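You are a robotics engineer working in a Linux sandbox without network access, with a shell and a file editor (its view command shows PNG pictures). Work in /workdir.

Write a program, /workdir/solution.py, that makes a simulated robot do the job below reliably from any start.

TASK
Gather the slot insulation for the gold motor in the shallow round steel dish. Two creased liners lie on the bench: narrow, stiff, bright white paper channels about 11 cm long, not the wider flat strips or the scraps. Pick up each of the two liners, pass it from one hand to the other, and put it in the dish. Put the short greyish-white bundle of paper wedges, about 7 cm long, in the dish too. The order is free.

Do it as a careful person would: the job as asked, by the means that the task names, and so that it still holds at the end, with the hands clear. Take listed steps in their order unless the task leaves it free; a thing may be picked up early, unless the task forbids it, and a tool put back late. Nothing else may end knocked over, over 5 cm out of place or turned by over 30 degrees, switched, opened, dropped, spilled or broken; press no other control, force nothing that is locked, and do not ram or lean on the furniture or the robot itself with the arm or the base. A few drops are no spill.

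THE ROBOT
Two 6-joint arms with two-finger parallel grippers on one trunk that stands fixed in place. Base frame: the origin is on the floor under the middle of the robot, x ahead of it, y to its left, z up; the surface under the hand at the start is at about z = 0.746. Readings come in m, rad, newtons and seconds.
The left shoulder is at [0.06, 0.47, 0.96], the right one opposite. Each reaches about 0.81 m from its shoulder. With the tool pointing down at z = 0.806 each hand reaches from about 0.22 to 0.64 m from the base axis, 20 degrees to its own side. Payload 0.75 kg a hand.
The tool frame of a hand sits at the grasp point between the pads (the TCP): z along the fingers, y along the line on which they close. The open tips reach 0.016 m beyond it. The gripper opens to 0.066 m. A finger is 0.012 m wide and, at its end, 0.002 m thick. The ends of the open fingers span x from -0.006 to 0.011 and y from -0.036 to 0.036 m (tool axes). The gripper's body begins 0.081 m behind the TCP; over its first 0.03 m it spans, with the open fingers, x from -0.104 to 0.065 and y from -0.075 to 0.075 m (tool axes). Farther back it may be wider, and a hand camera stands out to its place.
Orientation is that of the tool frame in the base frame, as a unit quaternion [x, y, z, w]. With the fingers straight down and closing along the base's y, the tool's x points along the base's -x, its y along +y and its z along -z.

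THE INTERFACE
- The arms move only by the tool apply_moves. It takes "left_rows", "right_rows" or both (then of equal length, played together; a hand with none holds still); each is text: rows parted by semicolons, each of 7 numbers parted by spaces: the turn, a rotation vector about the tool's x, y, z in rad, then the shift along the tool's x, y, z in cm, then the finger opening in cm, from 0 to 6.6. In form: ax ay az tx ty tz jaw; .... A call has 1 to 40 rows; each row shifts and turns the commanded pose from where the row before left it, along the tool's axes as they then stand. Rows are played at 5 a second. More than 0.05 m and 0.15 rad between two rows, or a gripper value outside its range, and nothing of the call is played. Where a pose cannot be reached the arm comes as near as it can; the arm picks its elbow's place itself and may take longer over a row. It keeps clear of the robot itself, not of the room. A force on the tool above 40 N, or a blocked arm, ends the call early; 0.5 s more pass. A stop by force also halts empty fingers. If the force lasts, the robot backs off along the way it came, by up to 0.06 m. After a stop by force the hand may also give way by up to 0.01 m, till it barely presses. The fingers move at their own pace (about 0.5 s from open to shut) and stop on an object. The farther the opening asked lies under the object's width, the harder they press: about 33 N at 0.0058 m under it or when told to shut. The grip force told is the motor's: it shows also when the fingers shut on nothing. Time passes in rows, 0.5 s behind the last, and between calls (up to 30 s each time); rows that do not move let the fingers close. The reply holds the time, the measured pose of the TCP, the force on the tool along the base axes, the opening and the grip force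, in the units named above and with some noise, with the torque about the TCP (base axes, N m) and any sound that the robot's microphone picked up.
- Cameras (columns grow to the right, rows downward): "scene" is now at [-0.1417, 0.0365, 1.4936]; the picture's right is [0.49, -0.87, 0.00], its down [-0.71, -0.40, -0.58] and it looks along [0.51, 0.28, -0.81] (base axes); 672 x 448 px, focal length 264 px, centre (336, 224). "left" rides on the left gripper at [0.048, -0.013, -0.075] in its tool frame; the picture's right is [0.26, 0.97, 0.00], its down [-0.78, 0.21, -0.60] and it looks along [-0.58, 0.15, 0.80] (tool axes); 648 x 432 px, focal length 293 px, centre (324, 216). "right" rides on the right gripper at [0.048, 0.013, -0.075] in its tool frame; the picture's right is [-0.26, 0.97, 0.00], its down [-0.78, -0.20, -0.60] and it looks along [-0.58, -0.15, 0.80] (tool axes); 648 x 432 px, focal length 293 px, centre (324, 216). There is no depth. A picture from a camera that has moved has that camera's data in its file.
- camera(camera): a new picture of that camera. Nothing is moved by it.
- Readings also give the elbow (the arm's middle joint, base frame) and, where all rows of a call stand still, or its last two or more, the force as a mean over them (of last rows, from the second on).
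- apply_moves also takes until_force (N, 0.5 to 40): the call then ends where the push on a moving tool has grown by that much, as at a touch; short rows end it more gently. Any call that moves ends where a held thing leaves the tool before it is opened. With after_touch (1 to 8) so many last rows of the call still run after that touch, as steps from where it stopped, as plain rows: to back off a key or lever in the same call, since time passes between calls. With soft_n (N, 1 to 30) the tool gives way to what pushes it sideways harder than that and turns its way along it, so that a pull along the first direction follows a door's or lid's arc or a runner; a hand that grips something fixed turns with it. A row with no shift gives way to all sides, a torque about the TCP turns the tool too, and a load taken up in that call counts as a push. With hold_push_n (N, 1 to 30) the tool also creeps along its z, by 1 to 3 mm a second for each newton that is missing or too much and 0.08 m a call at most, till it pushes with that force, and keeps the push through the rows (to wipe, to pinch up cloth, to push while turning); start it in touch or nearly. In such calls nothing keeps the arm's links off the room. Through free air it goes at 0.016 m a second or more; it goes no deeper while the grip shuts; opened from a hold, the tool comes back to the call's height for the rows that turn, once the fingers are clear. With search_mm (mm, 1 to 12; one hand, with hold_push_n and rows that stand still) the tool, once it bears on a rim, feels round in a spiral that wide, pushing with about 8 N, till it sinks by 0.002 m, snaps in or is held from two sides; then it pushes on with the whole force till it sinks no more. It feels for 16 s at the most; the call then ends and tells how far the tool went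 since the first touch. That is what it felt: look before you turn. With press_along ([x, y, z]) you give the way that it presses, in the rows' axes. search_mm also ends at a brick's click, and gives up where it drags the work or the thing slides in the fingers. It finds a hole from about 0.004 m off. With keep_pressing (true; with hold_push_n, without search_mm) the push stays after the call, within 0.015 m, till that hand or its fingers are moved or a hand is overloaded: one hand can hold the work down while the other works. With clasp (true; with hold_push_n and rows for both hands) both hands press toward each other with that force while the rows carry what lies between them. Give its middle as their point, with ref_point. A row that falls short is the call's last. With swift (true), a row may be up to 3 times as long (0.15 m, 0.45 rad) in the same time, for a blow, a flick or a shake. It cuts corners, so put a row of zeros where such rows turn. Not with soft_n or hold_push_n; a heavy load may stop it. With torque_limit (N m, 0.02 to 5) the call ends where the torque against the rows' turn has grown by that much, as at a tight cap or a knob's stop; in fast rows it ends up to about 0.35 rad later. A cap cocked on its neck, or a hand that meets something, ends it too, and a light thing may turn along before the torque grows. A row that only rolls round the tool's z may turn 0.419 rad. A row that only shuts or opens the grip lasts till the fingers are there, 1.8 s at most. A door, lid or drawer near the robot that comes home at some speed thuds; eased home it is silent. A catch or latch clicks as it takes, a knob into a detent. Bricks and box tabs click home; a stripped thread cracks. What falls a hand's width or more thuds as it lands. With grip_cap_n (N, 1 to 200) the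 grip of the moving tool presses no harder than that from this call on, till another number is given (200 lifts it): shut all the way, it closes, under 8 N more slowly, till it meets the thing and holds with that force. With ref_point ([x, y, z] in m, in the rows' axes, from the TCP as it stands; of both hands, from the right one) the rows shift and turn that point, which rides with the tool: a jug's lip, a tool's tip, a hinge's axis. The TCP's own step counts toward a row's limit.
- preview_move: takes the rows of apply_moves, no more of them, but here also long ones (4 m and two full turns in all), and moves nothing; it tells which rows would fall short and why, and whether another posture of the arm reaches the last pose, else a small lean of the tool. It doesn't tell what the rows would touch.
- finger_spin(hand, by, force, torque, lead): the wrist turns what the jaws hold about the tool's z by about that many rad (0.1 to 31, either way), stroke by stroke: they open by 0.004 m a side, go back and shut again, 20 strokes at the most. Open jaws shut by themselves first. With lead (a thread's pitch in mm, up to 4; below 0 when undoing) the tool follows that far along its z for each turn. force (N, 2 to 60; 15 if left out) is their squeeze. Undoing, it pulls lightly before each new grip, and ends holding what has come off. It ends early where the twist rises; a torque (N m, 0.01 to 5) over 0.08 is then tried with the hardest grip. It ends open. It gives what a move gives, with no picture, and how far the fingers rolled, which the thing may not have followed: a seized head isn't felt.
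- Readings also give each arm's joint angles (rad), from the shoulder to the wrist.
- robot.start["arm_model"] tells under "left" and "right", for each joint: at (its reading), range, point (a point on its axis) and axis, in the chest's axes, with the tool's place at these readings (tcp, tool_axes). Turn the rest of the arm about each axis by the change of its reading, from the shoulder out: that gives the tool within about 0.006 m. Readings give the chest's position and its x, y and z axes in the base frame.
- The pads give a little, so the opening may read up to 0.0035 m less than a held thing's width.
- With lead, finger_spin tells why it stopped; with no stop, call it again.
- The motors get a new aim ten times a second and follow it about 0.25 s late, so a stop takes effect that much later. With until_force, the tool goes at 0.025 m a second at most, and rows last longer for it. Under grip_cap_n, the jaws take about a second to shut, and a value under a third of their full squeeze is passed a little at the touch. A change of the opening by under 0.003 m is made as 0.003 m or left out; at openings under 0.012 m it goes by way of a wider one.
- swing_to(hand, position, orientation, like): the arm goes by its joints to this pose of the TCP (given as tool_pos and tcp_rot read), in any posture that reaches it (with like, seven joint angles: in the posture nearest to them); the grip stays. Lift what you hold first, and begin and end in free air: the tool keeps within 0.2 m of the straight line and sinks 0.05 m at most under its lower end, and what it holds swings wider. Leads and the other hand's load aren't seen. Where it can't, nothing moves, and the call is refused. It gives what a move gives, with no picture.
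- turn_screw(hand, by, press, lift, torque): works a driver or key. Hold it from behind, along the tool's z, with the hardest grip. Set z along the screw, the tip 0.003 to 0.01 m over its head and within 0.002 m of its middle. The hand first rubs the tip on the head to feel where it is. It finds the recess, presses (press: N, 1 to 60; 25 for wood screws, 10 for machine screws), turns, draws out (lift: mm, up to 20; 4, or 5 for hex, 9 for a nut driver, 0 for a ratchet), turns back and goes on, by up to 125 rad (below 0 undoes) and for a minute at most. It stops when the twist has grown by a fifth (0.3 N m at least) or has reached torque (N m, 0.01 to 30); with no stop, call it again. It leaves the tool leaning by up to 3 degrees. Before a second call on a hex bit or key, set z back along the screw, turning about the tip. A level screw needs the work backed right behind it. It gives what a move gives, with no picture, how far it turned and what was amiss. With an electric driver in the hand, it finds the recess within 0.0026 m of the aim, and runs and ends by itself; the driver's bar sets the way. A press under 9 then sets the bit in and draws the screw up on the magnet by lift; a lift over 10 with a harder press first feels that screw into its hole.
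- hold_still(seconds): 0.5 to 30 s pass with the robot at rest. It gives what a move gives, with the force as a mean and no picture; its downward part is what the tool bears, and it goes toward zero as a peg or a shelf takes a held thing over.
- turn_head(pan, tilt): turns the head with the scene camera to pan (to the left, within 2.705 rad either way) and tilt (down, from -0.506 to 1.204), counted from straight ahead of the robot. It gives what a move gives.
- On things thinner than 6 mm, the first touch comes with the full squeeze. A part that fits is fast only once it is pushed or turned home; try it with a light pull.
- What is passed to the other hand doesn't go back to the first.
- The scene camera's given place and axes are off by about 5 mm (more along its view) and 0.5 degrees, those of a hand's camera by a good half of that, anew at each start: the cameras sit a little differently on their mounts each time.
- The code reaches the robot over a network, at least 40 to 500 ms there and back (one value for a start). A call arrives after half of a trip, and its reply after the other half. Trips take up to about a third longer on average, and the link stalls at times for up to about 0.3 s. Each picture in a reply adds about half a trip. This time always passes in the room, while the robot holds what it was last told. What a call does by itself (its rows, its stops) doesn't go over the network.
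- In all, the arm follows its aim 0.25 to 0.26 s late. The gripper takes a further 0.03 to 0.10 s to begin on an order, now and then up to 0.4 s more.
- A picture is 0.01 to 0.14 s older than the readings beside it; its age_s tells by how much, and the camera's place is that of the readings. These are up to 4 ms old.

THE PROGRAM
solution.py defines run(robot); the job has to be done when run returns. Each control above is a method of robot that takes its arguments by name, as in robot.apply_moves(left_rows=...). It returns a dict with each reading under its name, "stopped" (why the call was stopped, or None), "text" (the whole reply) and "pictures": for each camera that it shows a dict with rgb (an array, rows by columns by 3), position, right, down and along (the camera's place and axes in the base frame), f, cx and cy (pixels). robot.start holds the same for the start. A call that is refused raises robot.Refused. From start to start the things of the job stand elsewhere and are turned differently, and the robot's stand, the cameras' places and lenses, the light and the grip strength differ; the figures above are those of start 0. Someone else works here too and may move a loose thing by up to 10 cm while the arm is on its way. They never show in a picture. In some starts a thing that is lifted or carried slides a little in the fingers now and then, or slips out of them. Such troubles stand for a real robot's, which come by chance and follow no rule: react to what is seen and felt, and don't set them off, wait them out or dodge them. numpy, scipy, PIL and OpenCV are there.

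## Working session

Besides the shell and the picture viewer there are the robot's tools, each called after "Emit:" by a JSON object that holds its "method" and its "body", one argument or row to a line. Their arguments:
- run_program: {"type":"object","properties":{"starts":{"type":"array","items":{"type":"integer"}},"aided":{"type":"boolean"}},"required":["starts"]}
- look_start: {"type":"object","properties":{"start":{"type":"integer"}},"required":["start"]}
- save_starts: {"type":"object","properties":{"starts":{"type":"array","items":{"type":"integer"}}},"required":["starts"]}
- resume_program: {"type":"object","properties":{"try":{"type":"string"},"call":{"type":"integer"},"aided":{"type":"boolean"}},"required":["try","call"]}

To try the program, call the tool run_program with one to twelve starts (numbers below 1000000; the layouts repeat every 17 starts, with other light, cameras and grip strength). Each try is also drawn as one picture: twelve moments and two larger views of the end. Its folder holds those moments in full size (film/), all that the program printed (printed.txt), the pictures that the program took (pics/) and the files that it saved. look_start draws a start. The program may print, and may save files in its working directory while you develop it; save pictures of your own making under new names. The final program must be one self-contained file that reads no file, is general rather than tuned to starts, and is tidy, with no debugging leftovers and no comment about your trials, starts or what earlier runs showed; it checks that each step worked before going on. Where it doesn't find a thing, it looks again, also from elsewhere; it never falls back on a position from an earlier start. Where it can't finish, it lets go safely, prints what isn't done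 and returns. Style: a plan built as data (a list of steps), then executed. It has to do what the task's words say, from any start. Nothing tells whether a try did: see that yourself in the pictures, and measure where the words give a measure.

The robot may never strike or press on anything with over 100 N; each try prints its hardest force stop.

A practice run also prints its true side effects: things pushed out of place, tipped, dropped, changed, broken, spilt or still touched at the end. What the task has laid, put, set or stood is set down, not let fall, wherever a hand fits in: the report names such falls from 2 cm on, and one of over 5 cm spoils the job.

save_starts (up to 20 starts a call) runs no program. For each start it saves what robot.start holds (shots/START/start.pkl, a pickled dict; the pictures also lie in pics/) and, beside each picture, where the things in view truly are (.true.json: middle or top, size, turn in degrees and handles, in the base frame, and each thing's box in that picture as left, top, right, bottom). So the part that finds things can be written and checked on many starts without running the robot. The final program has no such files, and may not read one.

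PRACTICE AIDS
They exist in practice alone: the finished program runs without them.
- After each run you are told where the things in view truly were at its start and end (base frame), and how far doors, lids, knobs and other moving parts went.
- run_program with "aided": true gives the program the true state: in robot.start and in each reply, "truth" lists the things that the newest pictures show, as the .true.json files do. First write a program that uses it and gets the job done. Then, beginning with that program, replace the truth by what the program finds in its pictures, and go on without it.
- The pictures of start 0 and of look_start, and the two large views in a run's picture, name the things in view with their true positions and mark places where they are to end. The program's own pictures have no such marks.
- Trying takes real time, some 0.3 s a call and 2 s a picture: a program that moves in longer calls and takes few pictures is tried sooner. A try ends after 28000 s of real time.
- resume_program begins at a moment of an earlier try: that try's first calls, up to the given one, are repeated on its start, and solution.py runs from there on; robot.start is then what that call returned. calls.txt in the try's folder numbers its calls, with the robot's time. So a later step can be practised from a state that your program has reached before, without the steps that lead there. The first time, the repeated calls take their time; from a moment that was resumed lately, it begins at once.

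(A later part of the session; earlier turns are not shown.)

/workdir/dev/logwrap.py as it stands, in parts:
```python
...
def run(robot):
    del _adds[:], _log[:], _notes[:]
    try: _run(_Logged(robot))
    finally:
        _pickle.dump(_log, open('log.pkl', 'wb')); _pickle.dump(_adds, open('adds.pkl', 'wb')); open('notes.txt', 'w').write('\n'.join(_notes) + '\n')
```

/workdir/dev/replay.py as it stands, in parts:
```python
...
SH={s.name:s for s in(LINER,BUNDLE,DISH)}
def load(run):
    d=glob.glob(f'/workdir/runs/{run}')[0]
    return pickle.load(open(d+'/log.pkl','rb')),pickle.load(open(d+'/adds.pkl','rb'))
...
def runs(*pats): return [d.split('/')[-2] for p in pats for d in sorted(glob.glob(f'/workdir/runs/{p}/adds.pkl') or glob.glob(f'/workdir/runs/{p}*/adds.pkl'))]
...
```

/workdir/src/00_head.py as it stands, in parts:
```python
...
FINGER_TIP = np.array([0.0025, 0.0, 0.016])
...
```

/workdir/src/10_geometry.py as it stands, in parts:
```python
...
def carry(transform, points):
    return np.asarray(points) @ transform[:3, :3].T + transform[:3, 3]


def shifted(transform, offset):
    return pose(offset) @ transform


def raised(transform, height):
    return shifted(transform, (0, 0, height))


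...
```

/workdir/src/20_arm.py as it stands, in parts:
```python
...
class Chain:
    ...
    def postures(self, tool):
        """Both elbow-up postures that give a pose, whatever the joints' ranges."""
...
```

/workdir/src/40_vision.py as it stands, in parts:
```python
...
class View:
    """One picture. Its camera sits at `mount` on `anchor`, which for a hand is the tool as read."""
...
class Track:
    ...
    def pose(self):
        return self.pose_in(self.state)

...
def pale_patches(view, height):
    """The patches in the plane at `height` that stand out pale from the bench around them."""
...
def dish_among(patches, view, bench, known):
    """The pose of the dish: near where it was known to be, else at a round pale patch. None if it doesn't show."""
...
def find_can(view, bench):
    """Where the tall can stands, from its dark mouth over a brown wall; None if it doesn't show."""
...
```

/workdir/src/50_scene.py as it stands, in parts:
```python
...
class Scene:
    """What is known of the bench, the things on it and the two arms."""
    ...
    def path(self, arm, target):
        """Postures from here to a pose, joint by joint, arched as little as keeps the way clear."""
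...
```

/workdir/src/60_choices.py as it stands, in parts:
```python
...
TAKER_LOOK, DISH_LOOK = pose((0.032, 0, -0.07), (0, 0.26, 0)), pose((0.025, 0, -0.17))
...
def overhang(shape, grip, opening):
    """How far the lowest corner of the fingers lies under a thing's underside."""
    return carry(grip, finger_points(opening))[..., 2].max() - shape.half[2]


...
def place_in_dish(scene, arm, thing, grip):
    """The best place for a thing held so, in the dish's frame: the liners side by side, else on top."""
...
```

```bash
cd /workdir; cat dev/logwrap.py dev/replay.py dev/t_plan.py dev/t_plan2.py dev/ed.py dev/lib.py dev/inhand.py dev/texts.py dev/calls.py dev/ov.py dev/mont.py dev/moves.py dev/layouts.py dev/build.sh; ls runs | tail -30; tail -60 runs/015_start26/notes.txt
```

```text
import pickle as _pickle, time as _time, sys as _sys, copy as _copy
_run = run; _adds = []; _log = []; _notes = []
def note(*a):
    with np.printoptions(precision=1, suppress=True, linewidth=200):
        _notes.append(f'{len(_log) - 1:3} ' + ' '.join(str(round(float(x), 2) if isinstance(x, (float, np.floating)) else x) for x in a))
def overlay(tr, text=''):
    view, support, state, doubt, n = tr.trace
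    im = view.rgb[..., ::-1].astype(np.uint8).copy(); im[..., 0] = np.where(view.shown < .5, np.minimum(im[..., 0].astype(int) + 40, 255), im[..., 0])
    ms = tr.matches; tr.matches = ms[:n]; m, _ = tr.expect(state, view); tr.matches = ms
    for u in m.pixels.clip(-999, 999): cv2.circle(im, tuple((u * 16).round().astype(int)), 18, (0, 0, 255), -1, cv2.LINE_AA, 4)
    cv2.putText(im, f'{text} {support:.2f}', (5, im.shape[0] - 8), 0, .8, (0, 255, 255), 2); return im
def describe(t, seen):
    view, support, state, doubt, n = t.trace
    return (t.shape.name[:5], "ok" if seen else "NO", support, "d", state[:3] * 1e3, "r", np.degrees(state[3:6]), "skew", np.degrees(state[6:9]), "sz", state[9:11] * 100, "play", state[-3:] * 1e3)
_vinit = View.__init__
def _vi(s, picture, arm=None, *a, **k):
    _vinit(s, picture, arm, *a, **k)
    s.meta = arm and dict(call=len(_log) - 1, side=arm.side, mount=arm.mount, mount_error=arm.mount_error, mount_support=arm.mount_support, width=arm.width, load=arm.load and (arm.load.shape.name, arm.load.grip))
View.__init__ = _vi
_tadd = Track.add
def _ta(t, view, *a, **k):
    first = not hasattr(t, 'number')
    if first: t.number = len(_adds); t.doubt0 = t.doubt.copy()
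    seen = _tadd(t, view, *a, **k)
    callers = [_sys._getframe(i).f_code.co_name for i in (1, 2, 3)]
    if view.meta and 'dish_among' not in callers:
        _adds.append(dict(track=t.number, shape=t.shape.name, guess=t.guess, doubt=t.doubt0, args=(a, k), callers=callers, seen=seen, state=t.trace[2], support=t.trace[1], **view.meta))
        cv2.imwrite(f"ov{len(_adds):03}.jpg", overlay(t, f"{len(_adds)} {view.meta['side']}"))
        note(f"#{len(_adds)}", *describe(t, seen))
    return seen
Track.add = _ta
class _Logged:
    def __init__(s, robot):
        s._r = robot; s.Refused = robot.Refused; s.start = robot.start; _log.append(('start', {}, robot.start))
    def __getattr__(s, name):
        def call(**k):
            try: r = getattr(s._r, name)(**k)
            except s.Refused as e:
                _log.append((name, k, str(e))); raise
            _log.append((name, k, r)); return r
        return call
def run(robot):
    del _adds[:], _log[:], _notes[:]
    try: _run(_Logged(robot))
    finally:
        _pickle.dump(_log, open('log.pkl', 'wb')); _pickle.dump(_adds, open('adds.pkl', 'wb')); open('notes.txt', 'w').write('\n'.join(_notes) + '\n')
from lib import *
import types
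_w=open('/workdir/dev/logwrap.py').read()
exec(_w[_w.index('def overlay'):_w.index('_vinit =')])
SH={s.name:s for s in(LINER,BUNDLE,DISH)}
def load(run):
    d=glob.glob(f'/workdir/runs/{run}')[0]
    return pickle.load(open(d+'/log.pkl','rb')),pickle.load(open(d+'/adds.pkl','rb'))
def pic(L,a): return L[a['call']][2]['pictures'][a['side']]
def mkarm(a): return types.SimpleNamespace(**{k:a[k] for k in('mount','mount_error','mount_support','width','side')})
def mkview(L,a):
    v=View(pic(L,a),mkarm(a))
    if 'check_hold' in a['callers']: v.anchor=np.eye(4)
    elif a['load']: v.hide(carry(inv(a['load'][1]),SH[a['load'][0]].points),8)
    return v
def runs(*pats): return [d.split('/')[-2] for p in pats for d in sorted(glob.glob(f'/workdir/runs/{p}/adds.pkl') or glob.glob(f'/workdir/runs/{p}*/adds.pkl'))]
def fmt(*a): return ' '.join(str(round(float(x),2) if isinstance(x,(float,np.floating)) else x) for x in a)
from lib import *
def mk(s):
    st=pickle.load(open(f'shots/{s}/start.pkl','rb'));sc=Scene(FakeRobot(st));T={}
    for c in('scene','left','right'):
        for t in json.load(open(f'shots/{s}/pics/000_{c}.true.json'))['things']: T[(t['name'],tuple(t['centre']))]=t
    T=list(T.values());it=iter(sc.things[:2]);b=None
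    for t in T:
        n=t['name'];c=np.array(t['centre'])
        if 'creased' in n: th=next(it);th.pose=lying(c,np.radians(t[K]+90));th.found=True;sc.bench=c[2]-.004
        if 'bundle' in n: th=sc.things[2];th.pose=lying(c,np.radians(t[K]+90));th.found=True;b=c
        if 'dish' in n: sc.dish=lying(c-[0,0,.018],0)
        if 'varnish' in n: sc.can=c
    if sc.can is None: sc.can=b+[.15,-.1,0]
    sc.bench_points=[carry(t.pose,t.shape.points) for t in sc.things if t.found]+[sc.dish[:3,3]]
    for a in sc.arms:
        sc.link.readings[a.side+'_tool_pos']=a.home[:3,3];sc.link.readings[a.side+'_tcp_rot']=Rotation.from_matrix(a.home[:3,:3]).as_quat()
    return sc
K=[k for k in json.load(open(f'shots/0/pics/000_scene.true.json'))['things'][0] if 'yaw' in k or 'turn' in k][0]
def lean(g): return None if g is None else round(np.degrees(np.arcsin(-g[2,0])))
if __name__=='__main__':
  for s in range(17):
    sc=mk(s);t0=time.time();o=[f'{s:2}']
    for th in sc.things:
        if not th.found: o.append('missing');continue
        o.append('|')
        if th.shape is BUNDLE:
            keep=[t.pose for t in sc.things[:2]]
            for t,y in zip(sc.things[:2],(-.012,.012)): t.in_dish=True;t.pose=pose((0,y,-.004))
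        for a in sc.arms:
            c=grip_on_bench(sc,a,th,th.shape is BUNDLE);o.append(f'{a.side[0]} {c.cost:4.1f} {str(lean(c.pose)):4}')
    for t,p in zip(sc.things[:2],keep): t.in_dish=False;t.pose=p
    o.append('| take')
    for a in sc.arms:
        c=grip_to_take(sc,a,sc.things[0]);o.append(f'{a.side[0]} {c.cost:4.1f} {lean(c.pose)} d={norm((sc.dish[:3,3]-a.chain.shoulder)[:2]):.2f}')
    print(*o,round(time.time()-t0,1))
from t_plan import *
def setarm(a,T):
    R=a.link.readings;R[a.side+'_tool_pos']=T[:3,3];R[a.side+'_tcp_rot']=Rotation.from_matrix(T[:3,:3]).as_quat();p=a.chain.solve(T);R[a.side+'_joint angles']=[0]*5+[p[4],0];R[a.side+'_grip_width']=a.opening;return p
def go(sc,a,T):
    try: n=len(sc.path(a,T));r=f'{sc.arch:.2f}/{n}'
    except Setback as e: r='FAIL'
    setarm(a,T);return r
for s in map(int,sys.argv[1:]) if sys.argv[1:] else range(17):
    sc=mk(s);t0=time.time();o=[]
    for st in make_plan(sc):
        a=st.arguments[0];n=st.action.__name__
        if n=='go_home': a.opening=.066;o.append('home '+go(sc,a,a.home));continue
        th=st.arguments[1]
        if n=='pick_up':
            c=grip_on_bench(sc,a,th,st.arguments[2]);g=c.pose;o.append(f'\n   pick {a.side[0]} {c.cost:.1f} lean {lean(g)} '+go(sc,a,th.pose@g@FAR_LOOK));a.opening=.02;setarm(a,raised(th.pose@g,.1));a.load=th;th.grip=g if g[1,1]>0 else HALF_TURN@g
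        if n=='hand_over':
            gv=sc.other(a);g=grip_to_take(sc,a,th).pose;c=place_to_meet(sc,gv,th,g);P=c.pose
            o.append(f'meet {c.cost:.1f} {(P[:3,3]*1e3).round()} {np.degrees(heading(P)):.0f} '+go(sc,gv,P@th.grip)+' '+go(sc,a,P@OVERTURN@g@TAKER_LOOK));a.opening=.015;setarm(a,P@OVERTURN@g);gv.load=None;a.load=th;th.grip=g;gv.opening=.066;setarm(gv,gv.tool@BACK_OFF);o.append(go(sc,gv,gv.home))
        if n=='put_in_dish':
            c=place_in_dish(sc,a,th,th.grip);o.append(f'put {a.side[0]} {c.cost:.1f} z{c.pose[2,3]*1e3:.0f} '+go(sc,a,sc.dish@c.pose@th.grip@DISH_LOOK));setarm(a,raised(sc.dish@c.pose@th.grip,.1));th.in_dish=True;th.pose=c.pose;a.load=None
        if n=='lay_nearer':
            c=place_on_bench(sc,a,th);o.append(f'LAY {c.cost:.1f} {(c.pose[:2,3]*1e3).round()} {np.degrees(heading(c.pose)):.0f} '+go(sc,a,raised(c.pose@th.grip,.1)));th.pose=c.pose;a.load=None
    print(s,round(time.time()-t0),'s',*o,flush=True)
def sub(f,a,b,n=1):
    s=open('/workdir/src/'+f).read(); assert a in s,(f,a); open('/workdir/src/'+f,'w').write(s.replace(a,b,n))
def func(f,name,new):
    import re
    s=open('/workdir/src/'+f).read(); m=re.search(rf'^(def|class) {name}\b.*?(?=^\S|\Z)',s,re.S|re.M); assert m,name
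    open('/workdir/src/'+f,'w').write(s[:m.start()]+(new.strip('\n')+'\n\n\n' if new else '')+s[m.end():])
import glob,pickle,json,sys,time
exec(''.join(open(f).read() for f in sorted(glob.glob('/workdir/src/*.py'))))
np.set_printoptions(precision=1,suppress=True,linewidth=200)
class FakeRobot:
    Refused=RuntimeError
    def __init__(s,start): s.start=start
def tile(ims,f,cols=3,sc=.66):
    ims=[cv2.resize(i,(int(648*sc),int(432*sc)),interpolation=cv2.INTER_AREA) for i in ims]; ims+=[ims[0]*0]*(-len(ims)%cols)
    cv2.imwrite(f,np.vstack([np.hstack(ims[i:i+cols]) for i in range(0,len(ims),cols)]))
def note(*a): pass
from replay import *
ims=[]
for r in runs(*sys.argv[2:]):
    L,A=load(r)
    for i,a in enumerate(A):
        if a['callers'][0]=='check_hold' and a['shape'][0]==sys.argv[1][0] and a['callers'][1][:2] in sys.argv[1]:
            im=cv2.imread(f'runs/{r}/ov{i+1:03}.jpg')[:400,210:440].copy();cv2.putText(im,f"{r[9:]}#{i+1} {a['support']:.2f}",(3,390),0,.8,(0,255,255),2);ims.append(cv2.resize(im,(138,240),interpolation=cv2.INTER_AREA))
c=12;ims+=[ims[0]*0]*(-len(ims)%c);cv2.imwrite('pics/v.png',np.vstack([np.hstack(ims[i:i+c]) for i in range(0,len(ims),c)]))
import sys,pickle,glob
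for f in sum([sorted(glob.glob(f'runs/{a}*/log.pkl')) for a in sys.argv[1:]],[]):
    for i,(n,k,r) in enumerate(pickle.load(open(f,'rb'))):
        if isinstance(r,str): print(f[5:-8],i,n,'REFUSED',r);continue
        if n in('camera','start'): continue
        t=[l for l in r['text'].split('\n') if not l.startswith(('left_','right_','chest','head','time','left joints allow','right joints allow'))]
        if t or r.get('stopped'): print(f[5:-8],i,n,r['time_s'],r.get('stopped'),t)
import sys,pickle,glob,numpy as np
L=pickle.load(open(glob.glob(f'runs/{sys.argv[1]}*/log.pkl')[0],'rb'))
np.set_printoptions(precision=1,suppress=True,linewidth=200)
for a in sys.argv[2:]:
    p=list(map(int,a.rstrip('t').split('-')))
    for i in range(p[0],min(p[-1]+1,len(L))):
        n,k,r=L[i]
        if isinstance(r,str): print(i,n,'REFUSED',r);continue
        if n=='camera': print(i,'camera',k['camera']);continue
        h='left' if 'left_rows' in k or k.get('hand')=='left' else 'right';rows=k.get(h+'_rows','').split(';')
        print(i,n,h,len(rows),rows[-1].split()[-1:] ,r['time_s'],np.array(r[h+'_tool_pos'])*1e3,'F',np.array(r[h+'_ft_force']),'w',r[h+'_grip_width'],r[h+'_grip_force'],r.get('stopped'))
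        if a.endswith('t'): print('    ',[l for l in r['text'].split('\n') if not l.startswith(('left_','right_','chest','head','time'))])
import sys,glob,cv2,numpy as np
run=sys.argv[1];cols=int(sys.argv[2]);sc=float(sys.argv[3]);ns=[]
for a in sys.argv[4:]:
    p=list(map(int,a.split('-')));ns+=range(p[0],p[-1]+1)
fs=sorted(glob.glob(f'runs/{run}*/**/ov*.jpg',recursive=True))
if ns: fs=[f for f in fs if int(f[-7:-4]) in ns]
ims=[cv2.resize(cv2.imread(f),(int(648*sc),int(432*sc)),interpolation=cv2.INTER_AREA) for f in fs];ims+=[ims[0]*0]*(-len(ims)%cols)
cv2.imwrite('pics/v.png',np.vstack([np.hstack(ims[i:i+cols]) for i in range(0,len(ims),cols)]))
import sys
from PIL import Image,ImageDraw
def mont(fs,out='pics/v.png',cols=2,sc=1):
    w,h=int(672*sc),int(448*sc)
    im=Image.new('RGB',(w*cols,h*((len(fs)+cols-1)//cols)))
    for i,f in enumerate(fs):
        a=Image.open(f).convert('RGB');a=a.resize((int(a.width*sc),int(a.height*sc)),Image.LANCZOS);ImageDraw.Draw(a).text((3,3),'/'.join(f.split('/')[-3:]),fill=(255,255,0));im.paste(a,(w*(i%cols),h*(i//cols)))
    im.save(out)
if __name__=='__main__': mont(sys.argv[3:],cols=int(sys.argv[1]),sc=float(sys.argv[2]))
import sys,pickle,glob,numpy as np
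for f in sum([sorted(glob.glob(f'runs/{a}*/log.pkl')) for a in sys.argv[1:]],[]):
    seen={};z0=None
    for i,(n,k,r) in enumerate(pickle.load(open(f,'rb'))):
        if isinstance(r,str) or not r.get('pictures'): continue
        for t in r.get('truth',[]):
            nm=next((w for w in('creased','bundle','dish','can') if w in t['name']),None)
            if not nm: continue
            c=np.array(t['centre'])*1e3
            if c[2]<(765 if nm=='creased' else 768 if nm=='bundle' else 900) and all(np.linalg.norm(c-o)>4 for _,o in seen.get(nm,[])): seen.setdefault(nm,[]).append((i,c))
    print(f[5:-8],*[nm+':'+' '.join(f'{i}({c[0]:.0f},{c[1]:.0f},{c[2]:.0f})' for i,c in v) for nm,v in seen.items() if nm!='can' or len(v)>1])
import json,glob,pickle,numpy as np
R={}
for d in sorted(glob.glob('shots/*'),key=lambda d:int(d[6:])):
    s=int(d.split('/')[1]);T={}
    for f in glob.glob(d+'/pics/*.true.json'):
        for t in json.load(open(f))['things']:
            nm=next((w for w in('creased','bundle','dish','can') if w in t['name']),None)
            if nm: T.setdefault(nm,set()).add(tuple(int(round(x*1e3)) for x in t['centre'][:2]))
    c=np.array(min(T['dish']));k=next((k for k in R if k[0]==s%17 and abs(c-k[1]).max()<4),(s%17,tuple(c)))
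    R.setdefault(k,[[sorted(T.get(k,[])) for k in('dish','creased','bundle')],pickle.load(open(d+'/start.pkl','rb'))['head pan, tilt'],[]])[2].append(s)
for k,v in sorted(R.items()): print(k[0],*v[0],'head',*np.round(v[1],2),':',*v[2])
#!/bin/bash
cd /workdir; cat src/*.py dev/logwrap.py > solution.py; python3 -m py_compile solution.py
005_start4
005_start5
005_start7
006_start1
007_start0
007_start4
007_start5
008_start5
009_start13
009_start14
009_start2
009_start3
009_start7
009_start9
010_start108
010_start110
010_start112
010_start113
010_start114
010_start118
014_start17
014_start23
015_start18
015_start21
015_start22
015_start26
015_start27
015_start28
015_start32
015_start42
 82 closed left 14.0 15.7
 86 travel right arch 0.16 off [-0.9  0.3 -1.9] [ -0.1 -95.6  93.    0.2  92.8   0.1]
 87 175s put_in_dish left 1
 87 SETBACK the left hand does not reach that far
 87 175s withdraw
 90 178s survey
 92 survey 0 dish [426.5  21.6 762.1] can [ 552. -238.  750.] [ 420.4 -128.7]
 92 180s put_in_dish left 1
 92 SETBACK the left hand does not reach that far
 92 180s withdraw
 95 185s survey
 97 survey 0 dish [426.5  21.6 762.1] can [ 552. -238.  750.] [ 420.3 -128.7]
 97 186s put_in_dish left 1
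 97 SETBACK the left hand does not reach that far
 97 186s withdraw
100 191s survey
102 survey 0 dish [426.5  21.6 762.1] can [ 552. -238.  750.] [ 420.4 -128.7]
102 192s put_in_dish left 1
102 SETBACK the left hand does not reach that far
102 192s withdraw
105 197s survey
107 survey 0 dish [426.5  21.6 762.1] can [ 552. -238.  750.] [ 420.5 -128.7]
107 198s put_in_dish left 1
107 SETBACK the left hand does not reach that far
107 198s withdraw
110 204s survey
112 survey 0 dish [426.5  21.6 762.1] can [ 552. -238.  750.] [ 420.3 -128.7]
112 205s put_in_dish left 1
112 SETBACK the left hand does not reach that far
112 205s withdraw
115 210s survey
117 survey 0 dish [426.5  21.7 762.2] can [ 552. -238.  750.] [ 420.5 -128.7]
117 211s put_in_dish left 1
117 SETBACK the left hand does not reach that far
117 211s withdraw
120 216s survey
122 survey 0 dish [426.5  21.6 762.1] can [ 552. -238.  750.] [ 420.4 -128.6]
122 217s put_in_dish left 1
122 SETBACK the left hand does not reach that far
122 217s withdraw
125 222s survey
127 survey 0 dish [426.3  21.7 762.2] can [ 552. -238.  750.] [ 420.3 -128.7]
127 223s put_in_dish left 1
127 SETBACK the left hand does not reach that far
127 223s withdraw
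130 228s survey
132 survey 0 dish [426.5  21.7 762.2] can [ 552. -238.  750.] [ 420.5 -128.7]
132 230s put_in_dish left 1
132 SETBACK the left hand does not reach that far
132 230s withdraw
135 235s survey
137 survey 0 dish [426.4  21.7 762.2] can [ 552. -238.  750.] [ 420.5 -128.7]
137 236s put_in_dish left 1
137 SETBACK the left hand does not reach that far
137 236s withdraw
140 241s survey
142 survey 0 dish [426.5  21.9 762.3] can [ 552. -238.  750.] [ 420.5 -128.7]
142 242s put_in_dish left 1
142 SETBACK the left hand does not reach that far
142 242s withdraw
```

```bash
cd /workdir; head -75 runs/015_start26/notes.txt | cut -c1-220; python3 dev/layouts.py
```

```text
  0 0s get_ready
  0 mount left [-0.4  2.3 -2. ] 0.63
  2 mount left [-0.5  2.2 -1.8] 1.0
  2 mount right [-3.4 -5.3  3.6] 0.97
  4 4s survey
  6 survey 0 dish [424.3  21.4 763.3] can [ 552. -238.  750.] [415.1 232. ] [254.6 -21.3] [ 420.4 -128.6]
  6 6s pick_up left 0
  7 travel left arch 0.0 off [-0.8  0.3 -1.5] [-35.2 -65.5 100.4   0.3  55.7  -9.8]
  8 #1 liner ok 0.94 d [ 5.5 -6.6 -5. ] r [ 0.2  0.2 -0.3] skew [-0.6 -0.8 -0. ] sz [-0.1  0.5] play [ 0.  0. -0.]
 10 #2 liner ok 0.97 d [ 8.6 -2.9 -5.3] r [ 0.1 -0.4 -1.1] skew [-2.3 -1.  -0.8] sz [-0.  -0.4] play [ 0.3 -0.2  0.1]
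 13 #3 liner ok 0.97 d [ 9.3 -3.4 -4.5] r [ 0.2 -0.6 -0.9] skew [-2.4 -1.5 -0.5] sz [-0.  -0.5] play [0.5 0.1 0.1]
 17 lower [-0.1  0.6  0.5] lag 1.65 Fz 5.2 5.6
 18 #4 liner ok 0.97 d [ 9.6 -3.6 -4.4] r [ 0.3 -0.7 -0.8] skew [-2.4 -1.7 -0.4] sz [ 0.1 -0.7] play [ 0.4  0.  -0. ]
 18 touch [ 0.7  0.5 -0.5] grip [0. 0. 0.]
 19 closed left 14.0 16.4
 21 #5 liner ok 0.96 d [-1.   0.  -0.1] r [ 0.7 -0.1  0.2] skew [-0.  0. -0.] sz [ 0.1 -0.7] play [ 0.  -0.1  0. ]
 21 31s hand_over right 0
 21 meet [300.  -0. 970.] 15.0 lean -24.0
 22 travel left arch 0.0 off [ 0.  -1.2 -3.8] [-49.4 -56.4 112.   30.1 -59.1  73.5]
 23 #6 liner NO 0.44 d [ 1.1  0.3 -2.2] r [-0.1 -0.   0.1] skew [0.  0.  0.1] sz [ 0.  -2.1] play [-0.  -3.1  0.2]
 25 travel right arch 0.16 off [-2.7 -0.8 -5. ] [ 42.5 -59.9 122.3 -56.6 -74.4 113. ]
 26 #7 liner ok 0.93 d [-29.2  -9.6   7.7] r [ 0.  -0.4  3.9] skew [-0.1 -0.4 -1.7] sz [0.1 0.2] play [-0.1 -0.   0. ]
 29 #8 liner ok 0.96 d [-29.4 -11.    9. ] r [0.5 0.1 2.5] skew [-0.5 -0.8 -2.9] sz [0.2 0.1] play [-0.2 -0.6  0. ]
 32 #9 liner ok 0.86 d [-29.6  -9.5   8.8] r [ 0.4 -0.2  2.9] skew [-0.4 -0.3 -2.7] sz [0.2 0.8] play [-0.1  0.1 -0.2]
 34 take [-0.  -0.4  0.9] [ 0.   0.1 -0. ]
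 35 closed right 14.0 15.7
 38 travel left arch 0.0 off [0.7 0.8 2.7] [  0.3 -95.8  92.4  -0.2  92.8   0.2]
 39 76s put_in_dish right 0
 40 travel right arch 0.0 off [ 1.8  0.  -0.9] [ 57.  -57.5  80.3 -10.   44.5  23.1]
 41 #10 dish ok 0.98 d [ 5.9 -9.4  2. ] r [ 0.4 -0.1  0. ] skew [ 1.4  1.4 -1.1] sz [ 0.3 -2.1] play [0. 0. 0.]
 42 #11 liner ok 0.96 d [ 5.   0.1 -5.6] r [1.3 0.6 0.4] skew [-0. -0. -0.] sz [-0.2  6.2] play [-0.1 -0.9  0.6]
 44 #12 dish ok 0.98 d [ 3.2 -4.3  1.4] r [ 0.7 -0.2 -0. ] skew [-0.1  1.1 -3.2] sz [ 0.8 -1.8] play [ 0.1 -0.2 -0.2]
 46 #13 dish ok 0.96 d [ 3.1 -3.9  1.3] r [ 0.6 -0.3 -0. ] skew [-0.2  1.1 -3.1] sz [ 0.9 -1.9] play [-0.1 -0.  -0.1]
 50 lower [ 0.1  1.  22.6] lag 0.0 Fz 11.6 5.85
 50 placed [  7.8   8.1 -16.3] wanted [ 7.7  9.2 -3.7] [ 53.  -29.7  58.9  -6.6  35.4  20.6]
 53 99s go_home right
 54 travel right arch 0.08 off [ 0.9 -0.5 -0.8] [ -0.2 -95.7  92.9   0.1  92.3  -0.4]
 55 106s pick_up right 1
 56 travel right arch 0.08 off [ 0.2 -0.8 -4.7] [ 54.7 -45.6  69.1   8.6  67.9 -98.4]
 57 #14 liner ok 0.99 d [ 6.3 -1.7 -3.7] r [-0.3 -0.2  3.5] skew [-1.1 -1.1 -0.8] sz [-0.1  1. ] play [-0.  0. -0.]
 59 #15 liner ok 0.99 d [ 5.  -3.3 -5.2] r [-0.7  0.2  3.3] skew [-2.  -0.8 -0.9] sz [-0.1  0.6] play [ 0.1 -0.1  0. ]
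 62 #16 liner ok 0.98 d [ 4.8 -3.6 -5.2] r [-1.   0.4  3.1] skew [-2.2 -0.8 -1. ] sz [-0.2  0.2] play [0.1 0.  0.3]
 67 lower [-0.4 -0.3  0.8] lag 2.4 Fz 6.3 5.5
 68 #17 liner ok 0.97 d [ 4.9 -3.5 -5.5] r [-1.5  0.5  3.1] skew [-2.2 -0.7 -1. ] sz [-0.3  0.1] play [-0.1  0.1  0. ]
 68 touch [ 0.2 -0.4 -1.2] grip [ 12.6  -0.  179.6]
 69 closed right 14.0 13.3
 71 #18 liner ok 0.96 d [-1.   0.   0.8] r [ 1.2 -0.8 -0.2] skew [-0. -0.  0.] sz [-0.2  0.8] play [ 0.  -0.  -0.1]
 71 133s hand_over left 1
 71 meet [260.  -0. 970.] -15.0 lean -15.0
 72 travel right arch 0.0 off [ 0.9  0.7 -2.3] [ 50.2 -59.4 115.5 -37.2 -60.  -70. ]
 73 #19 liner ok 0.88 d [ 0.3 -0.   0.2] r [ 1.   0.2 -0.1] skew [-0. -0.  0.] sz [-0.   0.3] play [-0.  0. -0.]
 74 travel left arch 0.0 off [ 0.3  0.  -1.3] [ -41.7  -61.1  120.8   67.1  -76.5 -117.6]
 75 #20 liner ok 0.98 d [33.6  4.7 -9.7] r [ 1.7 -0.5  4.5] skew [-0.7  1.2 -2.1] sz [ 0.1 -1.3] play [ 0.1 -0.   0. ]
 77 #21 liner ok 0.9 d [ 33.    6.6 -10.1] r [ 2.  -0.2  3.2] skew [ 0.4  0.9 -3.1] sz [ 0.1 -1.5] play [-0.1 -0.1  0.1]
 79 #22 liner ok 0.92 d [34.5  4.5 -9.2] r [ 2.3 -1.7  3.6] skew [ 1.5  0.6 -2.9] sz [-0.  -0.8] play [ 0.3 -0.   0.1]
 81 take [0.  0.6 0.1] [-0.1 -0.1 -0.4]
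 82 closed left 14.0 15.7
 86 travel right arch 0.16 off [-0.9  0.3 -1.9] [ -0.1 -95.6  93.    0.2  92.8   0.1]
 87 175s put_in_dish left 1
 87 SETBACK the left hand does not reach that far
 87 175s withdraw
 90 178s survey
 92 survey 0 dish [426.5  21.6 762.1] can [ 552. -238.  750.] [ 420.4 -128.7]
 92 180s put_in_dish left 1
 92 SETBACK the left hand does not reach that far
 92 180s withdraw
 95 185s survey
 97 survey 0 dish [426.5  21.6 762.1] can [ 552. -238.  750.] [ 420.3 -128.7]
 97 186s put_in_dish left 1
 97 SETBACK the left hand does not reach that far
 97 186s withdraw
100 191s survey
102 survey 0 dish [426.5  21.6 762.1] can [ 552. -238.  750.] [ 420.4 -128.7]
102 192s put_in_dish left 1
102 SETBACK the left hand does not reach that far
0 [(490, 94)] [(257, -18), (324, 257)] [(392, -117)] head 0.51 0.95 : 0 51 68 85
0 [(579, 817)] [(346, 815), (493, 574)] [(659, 599)] head 0.92 0.47 : 17
0 [(597, -51)] [(364, -163), (431, 112)] [(500, -262)] head -0.08 0.84 : 34
1 [(531, -24)] [(292, -48), (387, 96)] [(415, -241)] head -0.35 0.87 : 1 18 35
1 [(648, 113)] [(409, 89), (504, 233)] [(532, -104)] head 0.39 0.88 : 52
2 [(577, 87)] [(376, -127), (396, 180)] [(477, -143)] head 0.19 1.02 : 2 19 36 53
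3 [(520, 125)] [(352, 55), (357, 262)] [(420, -115)] head 0.43 0.88 : 3 20 37 54
4 [(473, 1)] [(238, -48), (241, 123)] [(432, -173)] head 0.26 1.0 : 4 21
4 [(574, -46)] [(339, -96), (342, 75)] [(533, -220)] head -0.08 0.87 : 55
4 [(661, -644)] [(460, -513), (583, -394)] [(509, -738)] head -0.76 0.72 : 38
5 [(573, 19)] [(325, 91), (477, 166)] [(419, -113)] head 0.05 1.07 : 39
5 [(578, -18)] [(352, -142), (407, 19)] [(563, -220)] head 0.25 0.78 : 5 22 56
6 [(435, 88)] [(250, 128), (257, 61)] [(424, -168)] head -0.11 1.01 : 40 74
6 [(530, -17)] [(345, 23), (351, -44)] [(518, -273)] head -0.43 0.85 : 57
6 [(535, 83)] [(350, 123), (357, 55)] [(524, -173)] head -0.04 0.79 : 6 91
6 [(634, -614)] [(488, -507), (531, -455)] [(444, -786)] head -0.39 0.61 : 23
7 [(505, -304)] [(250, -297), (320, -91)] [(262, -417)] head -0.58 1.09 : 7
7 [(572, 142)] [(291, 162), (386, -33)] [(480, -110)] head -0.08 0.92 : 24 41 58 75 92
8 [(458, -20)] [(230, 146), (280, 53)] [(401, -136)] head -0.04 1.0 : 42 59
8 [(558, -27)] [(330, 140), (380, 46)] [(501, -143)] head -0.02 0.77 : 8 25
9 [(430, 14)] [(260, -29), (423, 225)] [(422, -137)] head -0.11 1.07 : 9 26
9 [(479, -38)] [(309, -80), (472, 174)] [(471, -188)] head -0.04 1.08 : 43 60
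10 [(571, -40)] [(391, -24), (402, 172)] [(423, -220)] head 0.31 0.87 : 10 27 44 61 78
11 [(482, -49)] [(240, 34), (398, 83)] [(417, -188)] head -0.11 0.89 : 28 62 79
11 [(581, -58)] [(340, 25), (498, 74)] [(517, -197)] head 0.33 0.96 : 11
11 [(590, 41)] [(349, 124), (507, 173)] [(526, -97)] head 0.12 0.97 : 45
12 [(510, -28)] [(279, -102), (300, 48)] [(486, -178)] head -0.38 1.02 : 12 29 46 63
13 [(482, 43)] [(335, 20), (407, 206)] [(450, -131)] head 0.35 1.01 : 13 30 47 64
14 [(543, 40)] [(256, 35), (353, 166)] [(473, -116)] head -0.17 0.87 : 14
14 [(591, -12)] [(305, -17), (401, 115)] [(521, -168)] head 0.0 0.91 : 31 48 82
14 [(612, -716)] [(406, -517), (567, -492)] [(453, -777)] head -0.4 0.73 : 65
15 [(499, 3)] [(355, -57), (390, 185)] [(470, -162)] head -0.25 0.76 : 15 32 66
15 [(568, 761)] [(362, 814), (509, 617)] [(664, 625)] head 1.09 0.87 : 49
16 [(466, 38)] [(297, 57), (439, 219)] [(494, -119)] head 0.31 0.88 : 16 33 50 67
```

```bash
cd /workdir; python3 dev/texts.py 015 | cut -c1-250 | head -40; PYTHONPATH=dev python3 dev/inhand.py l,pi,ha,pu 015
```

```text
Traceback (most recent call last):
  File "/workdir/dev/inhand.py", line 1, in <module>
    from replay import *
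  File "/workdir/dev/replay.py", line 1, in <module>
    from lib import *
  File "/workdir/dev/lib.py", line 2, in <module>
    exec(''.join(open(f).read() for f in sorted(glob.glob('/workdir/src/*.py'))))
    ~~~~^^^^^^^^^^^^^^^^^^^^^^^^^^^^^^^^^^^^^^^^^^^^^^^^^^^^^^^^^^^^^^^^^^^^^^^^^
  File "<string>", line 13, in <module>
ModuleNotFoundError: No module named 'cv2'
```

View /workdir/pics/v.png

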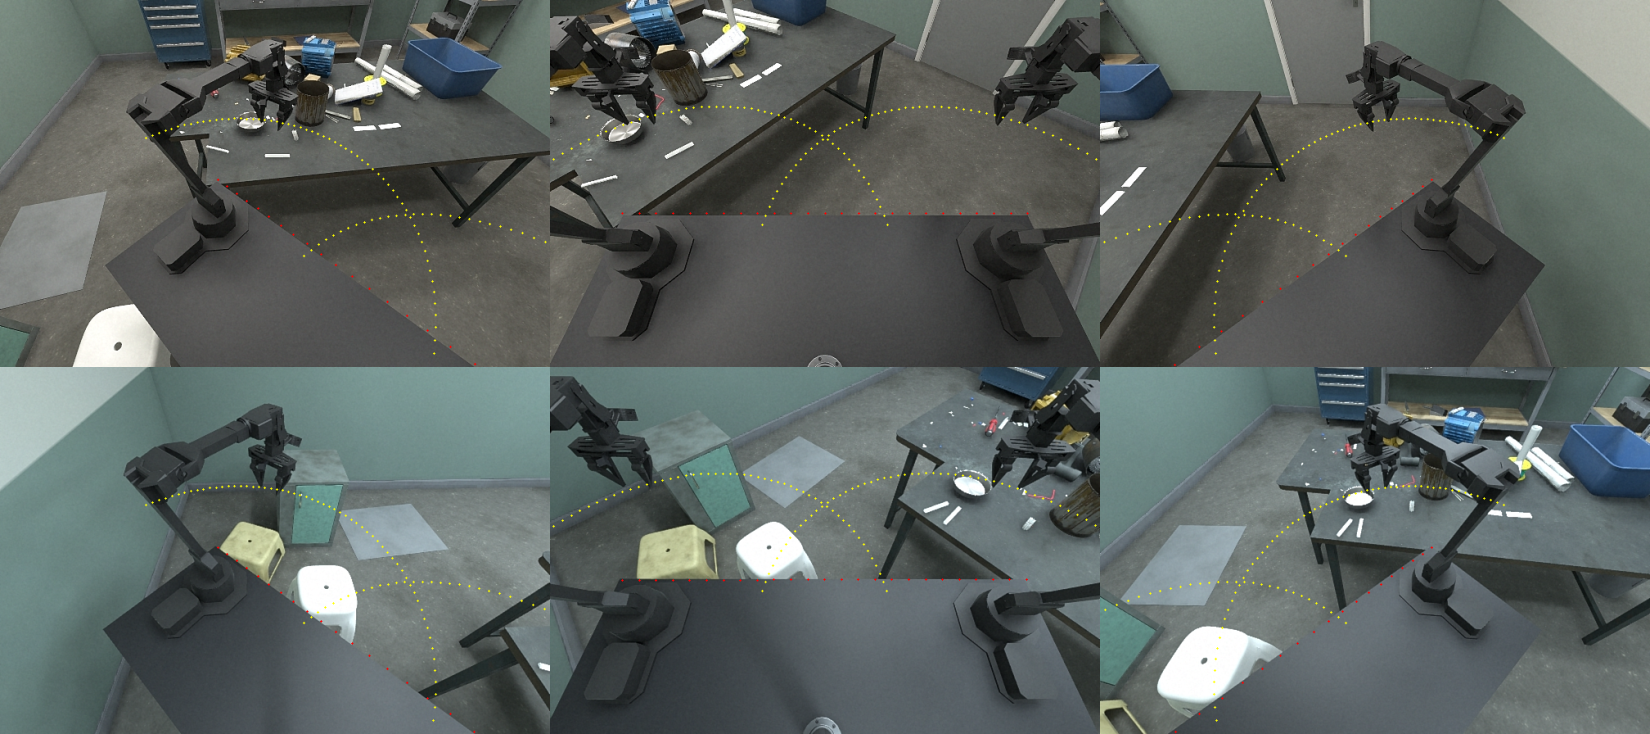

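```bash
cd /workdir; python3 dev/inhand.py l,pi,ha,pu 015; python3 -c "
from PIL import Image; print(Image.open('pics/v.png').size)"
```

```text
(1656, 960)
```

View /workdir/pics/v.png

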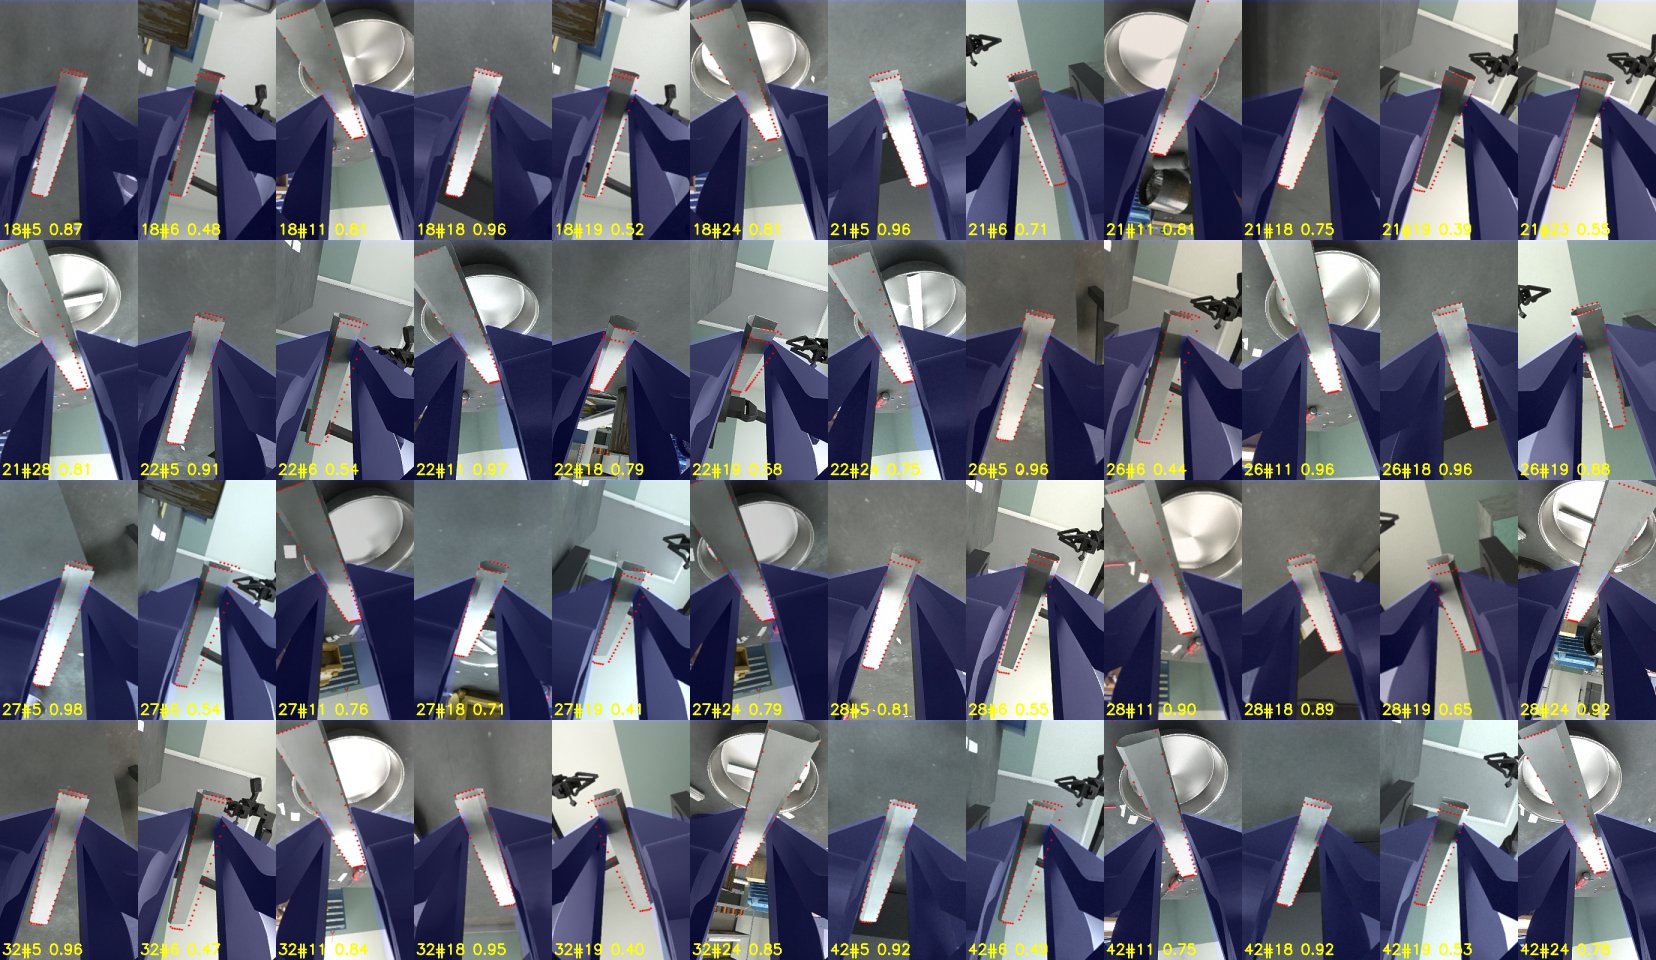

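```bash
cd /workdir; cat > dev/rerun.py <<'E'
from lib import *
class Halt(BaseException): pass
class Replayed:
    Refused=type('Refused',(Exception,),{})
    def __init__(s,run,until=10**9):
        s.L=pickle.load(open(glob.glob(f'/workdir/runs/{run}')[0]+'/log.pkl','rb'));s.start=s.L[0][2];s.i=0;s.until=min(until,len(s.L)-1)
    def __getattr__(s,name):
        def call(**k):
            if s.i>=s.until: raise Halt
            s.i+=1;n,kk,r=s.L[s.i]
            if n!=name: print('diverged at',s.i,n,name);raise Halt
            if isinstance(r,str): raise s.Refused(r)
            return r
        return call
_S=Scene.__init__
def _si(s,*a):
    global SC;SC=s;_S(s,*a)
Scene.__init__=_si
def upto(run_,until):
    try: run(Replayed(run_,until))
    except Halt: pass
    return SC
E
cat > /tmp/a.py <<'E'
import sys;sys.path.insert(0,'/workdir/dev')
from rerun import *
sc=upto('015_start26',87)
a=sc.arms[0];th=a.load
c=place_in_dish(sc,a,th,th.grip);print(c.cost)
T=sc.dish@c.pose@th.grip
for n,P in dict(place=T,lift=raised(T,.1),look=T@DISH_LOOK).items():
    print(n,P[:3,3]*1e3,np.degrees(a.chain.postures(P)))
print(np.degrees(a.chain.low),np.degrees(a.chain.high),a.chain.upper,a.chain.fore,a.chain.flange[0,3],a.chain.shoulder*1e3)
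print(np.round(T,2))
E
time python3 /tmp/a.py
```

```text
Setback in put_in_dish: the left hand does not reach that far
1.7423079342368084
place [415.8  29.9 774.4] [[ -56.3  -20.5   39.9   15.8   72.9 -101.3]
 [ -56.3  -20.5   39.9 -164.2  -72.9   78.7]]
lift [415.8  29.9 874.4] [[ -56.3  -27.5   34.    15.2   85.4  -97.8]
 [ -56.3  -27.5   34.  -164.8  -85.4   82.2]]
look [363.2 -14.2 931.9] [[ -63.1  -20.4    9.2   15.3  104.2  -99.7]
 [ -63.1  -20.4    9.2 -164.7 -104.2   80.3]]
[-175.  -182.8   14.3 -175.  -105.  -175. ] [175.   -8.8 166.8 175.  126.  175. ] 0.3058466772747417 0.29997794918960297 0.1997202293209178 [ 59.9 470.1 960. ]
[[-0.7 -0.6  0.2  0.4]
 [-0.6  0.8  0.2  0. ]
 [-0.3 -0.  -1.   0.8]
 [ 0.   0.   0.   1. ]]
real	0m17.633s
user	0m17.017s
sys	0m0.234s
```

```bash
cd /workdir; cp -r src bak/src_015; cat > dev/depths.py <<'E'
from replay import *
for r in runs(*sys.argv[1:]):
    A=pickle.load(open(f'runs/{r}/adds.pkl','rb'));o=[]
    for i,a in enumerate(A):
        if a['callers'][:2]==['check_hold','pick_up']:
            sh=SH[a['shape']];s=a['state'];P=shifted(a['guess']@pose(turn=s[3:6]),s[:3]);g=inv(P);g0=inv(a['guess'])
            o.append(f"{a['shape'][0]}#{i+1} {a['support']:.2f} tip {overhang(sh,g0,0)*1e3:+.1f}/{overhang(sh,g,0)*1e3:+.1f} at {carry(g,FINGER_TIP)[0]*1e3:.0f} lean {np.degrees(np.arcsin(-g[2,0])):.0f} |")
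    print(r,*o)
E
python3 dev/depths.py 009 010 015
cat > /tmp/a.py <<'E'
import sys;sys.path.insert(0,'/workdir/dev')
from replay import *
for r in runs('009','010','015'):
    L,A=load(r)
    p=next(x[2]['pictures']['scene'] for x in L if x[0]=='camera' and x[1]['camera']=='scene')
    v=View(p);c=find_can(v,.75);d=dish_among(pale_patches(v,.756),v,.75,None)
    print(r,c[:2]*1e3,round(find_can.score,2),(c-d[:3,3])[:2]*1e3,end=' ; ')
E
python3 /tmp/a.py; ls runs/014_start17 runs/014_start17/pics; ls runs
```

```text
009_start13 l#5 0.92 tip -0.2/-0.7 at 39 lean -7 | l#18 0.76 tip -0.5/-0.7 at 40 lean 0 | w#31 0.68 tip -1.5/+2.3 at -6 lean -30 |
009_start14 l#5 0.93 tip -0.7/-1.4 at 39 lean -7 | l#30 0.81 tip -2.5/+2.9 at 40 lean -39 | w#43 0.56 tip -3.4/+0.0 at 0 lean -36 |
009_start2 l#5 0.99 tip -0.4/+0.1 at 39 lean 0 | l#18 0.69 tip -3.7/+0.3 at 41 lean -39 | w#31 0.87 tip -2.2/-2.1 at 2 lean 9 | w#36 0.60 tip -5.0/-2.5 at -6 lean -30 |
009_start3 l#5 0.72 tip -3.9/-3.4 at 40 lean -18 | l#18 0.85 tip -1.0/-0.9 at 40 lean -0 | l#23 0.92 tip -2.1/-2.0 at 38 lean -17 | w#36 0.93 tip -3.0/-2.5 at 0 lean 7 | w#41 0.76 tip -3.9/-1.9 at 0 lean -15 |
009_start7 l#5 0.87 tip -1.5/-2.1 at 35 lean -7 | l#18 0.85 tip -0.3/+0.1 at 39 lean 30 | l#23 0.62 tip -1.7/-2.6 at 38 lean -16 | w#36 0.73 tip -4.0/-3.2 at -0 lean -8 |
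009_start9 l#5 0.97 tip +0.0/-0.2 at 38 lean 1 | l#18 0.93 tip -1.6/-1.9 at 41 lean -8 | w#31 0.70 tip -4.6/+1.2 at 12 lean -20 |
010_start108 l#5 0.68 tip -2.6/+0.3 at 41 lean -19 | l#18 0.73 tip -1.9/-2.5 at 40 lean 0 | l#23 0.79 tip -2.9/-2.0 at 38 lean -16 | w#36 0.73 tip -5.7/-3.5 at -4 lean -12 | w#41 0.78 tip -2.6/-2.8 at -3 lean -24 |
010_start110 l#5 0.96 tip -1.0/-0.6 at 40 lean 0 | l#18 0.82 tip -2.8/-2.1 at 39 lean -8 | w#31 0.62 tip -4.2/-0.3 at -2 lean -34 |
010_start112 l#5 0.72 tip -1.7/-1.1 at 36 lean -23 | l#18 0.74 tip -2.2/-2.3 at 39 lean -8 | l#23 0.74 tip -3.2/-0.1 at 42 lean -32 | w#36 0.75 tip -2.5/-6.4 at -14 lean -39 |
010_start113 l#5 0.90 tip -0.9/-0.2 at 40 lean -0 | l#10 0.89 tip -2.1/-1.7 at 37 lean -16 | l#23 0.81 tip -2.3/-1.5 at 43 lean -9 | l#28 0.89 tip -3.3/-3.0 at 37 lean -16 | w#41 0.87 tip -3.5/-2.8 at 0 lean 16 | w#46 0.69 tip -2.4/-1.4 at -8 lean -35 |
010_start114 l#5 0.98 tip +0.8/-0.5 at 41 lean 1 | l#18 0.85 tip -0.8/-1.1 at 40 lean -23 | w#31 0.74 tip -4.5/-0.5 at -1 lean -34 |
010_start118 l#5 0.98 tip -0.7/-0.7 at 40 lean 0 | l#18 0.94 tip -1.4/-2.1 at 40 lean -15 | w#31 0.66 tip -7.9/-4.2 at -7 lean -27 |
015_start18 l#5 0.87 tip -0.2/-0.9 at 40 lean 1 | l#18 0.96 tip -0.0/+0.1 at 39 lean 0 | w#31 0.63 tip -8.5/-6.7 at -11 lean -35 |
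015_start21 l#5 0.96 tip -3.3/-2.6 at 39 lean -8 | l#18 0.75 tip -2.9/-3.5 at 40 lean -8 | w#35 0.68 tip -3.1/+0.5 at -3 lean -35 |
015_start22 l#5 0.91 tip +0.1/-0.0 at 39 lean 1 | l#18 0.79 tip -1.6/+2.9 at 41 lean -33 | w#31 0.69 tip -5.7/-2.9 at -8 lean -35 |
015_start26 l#5 0.96 tip -0.2/-0.2 at 40 lean 0 | l#18 0.96 tip -0.9/-2.1 at 40 lean -7 |
015_start27 l#5 0.98 tip -1.1/-0.6 at 40 lean 0 | l#18 0.71 tip -2.4/-2.0 at 39 lean -16 | w#31 0.59 tip -5.4/-5.0 at -14 lean -34 |
015_start28 l#5 0.81 tip -0.5/-0.5 at 44 lean -9 | l#18 0.89 tip -2.3/-2.1 at 39 lean -16 | w#31 0.61 tip -2.8/-1.8 at -4 lean -22 |
015_start32 l#5 0.96 tip +0.1/+0.3 at 40 lean 1 | l#18 0.95 tip +0.1/-0.4 at 39 lean -8 | w#31 0.68 tip -1.8/+0.5 at -3 lean -36 |
015_start42 l#5 0.92 tip -0.9/-0.7 at 40 lean 0 | l#18 0.92 tip -3.8/-2.8 at 39 lean -9 | w#31 0.73 tip -3.5/-1.2 at -3 lean -22 |
009_start13 [ 632. -246.] 1.24 [ 133.5 -278.1] ; 009_start14 [ 600. -238.] 1.21 [  61.  -272.3] ; 009_start2 [ 632. -270.] 1.23 [  56.8 -346.7] ; 009_start3 [ 576. -222.] 1.21 [  51.  -353.8] ; 009_start7 [ 288. -590.] 1.2 [-205.  -288.9] ; 009_start9 [ 560. -254.] 1.21 [ 132.1 -268. ] ; 010_start108 [ 704. -286.] 1.22 [ 140.8 -382.8] ; 010_start110 [ 648. -254.] 1.21 [  80.7 -236.7] ; 010_start112 [ 680. -494.] 1.22 [ -21.6 -296.7] ; 010_start113 [ 656. -230.] 1.2 [  57.9 -265.8] ; 010_start114 [ 624. -278.] 1.22 [ 116.4 -254.8] ; 010_start118 [ 664. -222.] 1.22 [ 194.  -255.9] ; 015_start18 [ 552. -358.] 1.22 [  13.5 -340.7] ; 015_start21 [ 576. -278.] 1.19 [ 108.1 -281.4] ; 015_start22 [ 712. -318.] 1.2 [ 132.8 -302.8] ; 015_start26 [ 552. -238.] 1.21 [ 127.7 -259.4] ; 015_start27 [ 552. -350.] 1.2 [ -21.3 -313.1] ; 015_start28 [ 552. -318.] 1.22 [  69.7 -265.7] ; 015_start32 [ 600. -254.] 1.22 [ 112.4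 -258.8] ; 015_start42 [ 528. -254.] 1.19 [  76.  -232.2] ; runs/014_start17:
adds.pkl
calls.txt
film
film.png
log.pkl
notes.txt
pics
printed.txt
solution.py

runs/014_start17/pics:
000_left.json
000_left.png
000_right.json
000_right.png
000_scene.json
000_scene.png
005_scene.json
005_scene.png
007_scene.json
007_scene.png
009_scene.json
009_scene.png
002_start0
003_start0
004_start0
005_start1
005_start15
005_start2
005_start4
005_start5
005_start7
006_start1
007_start0
007_start4
007_start5
008_start5
009_start13
009_start14
009_start2
009_start3
009_start7
009_start9
010_start108
010_start110
010_start112
010_start113
010_start114
010_start118
014_start17
014_start23
015_start18
015_start21
015_start22
015_start26
015_start27
015_start28
015_start32
015_start42
```

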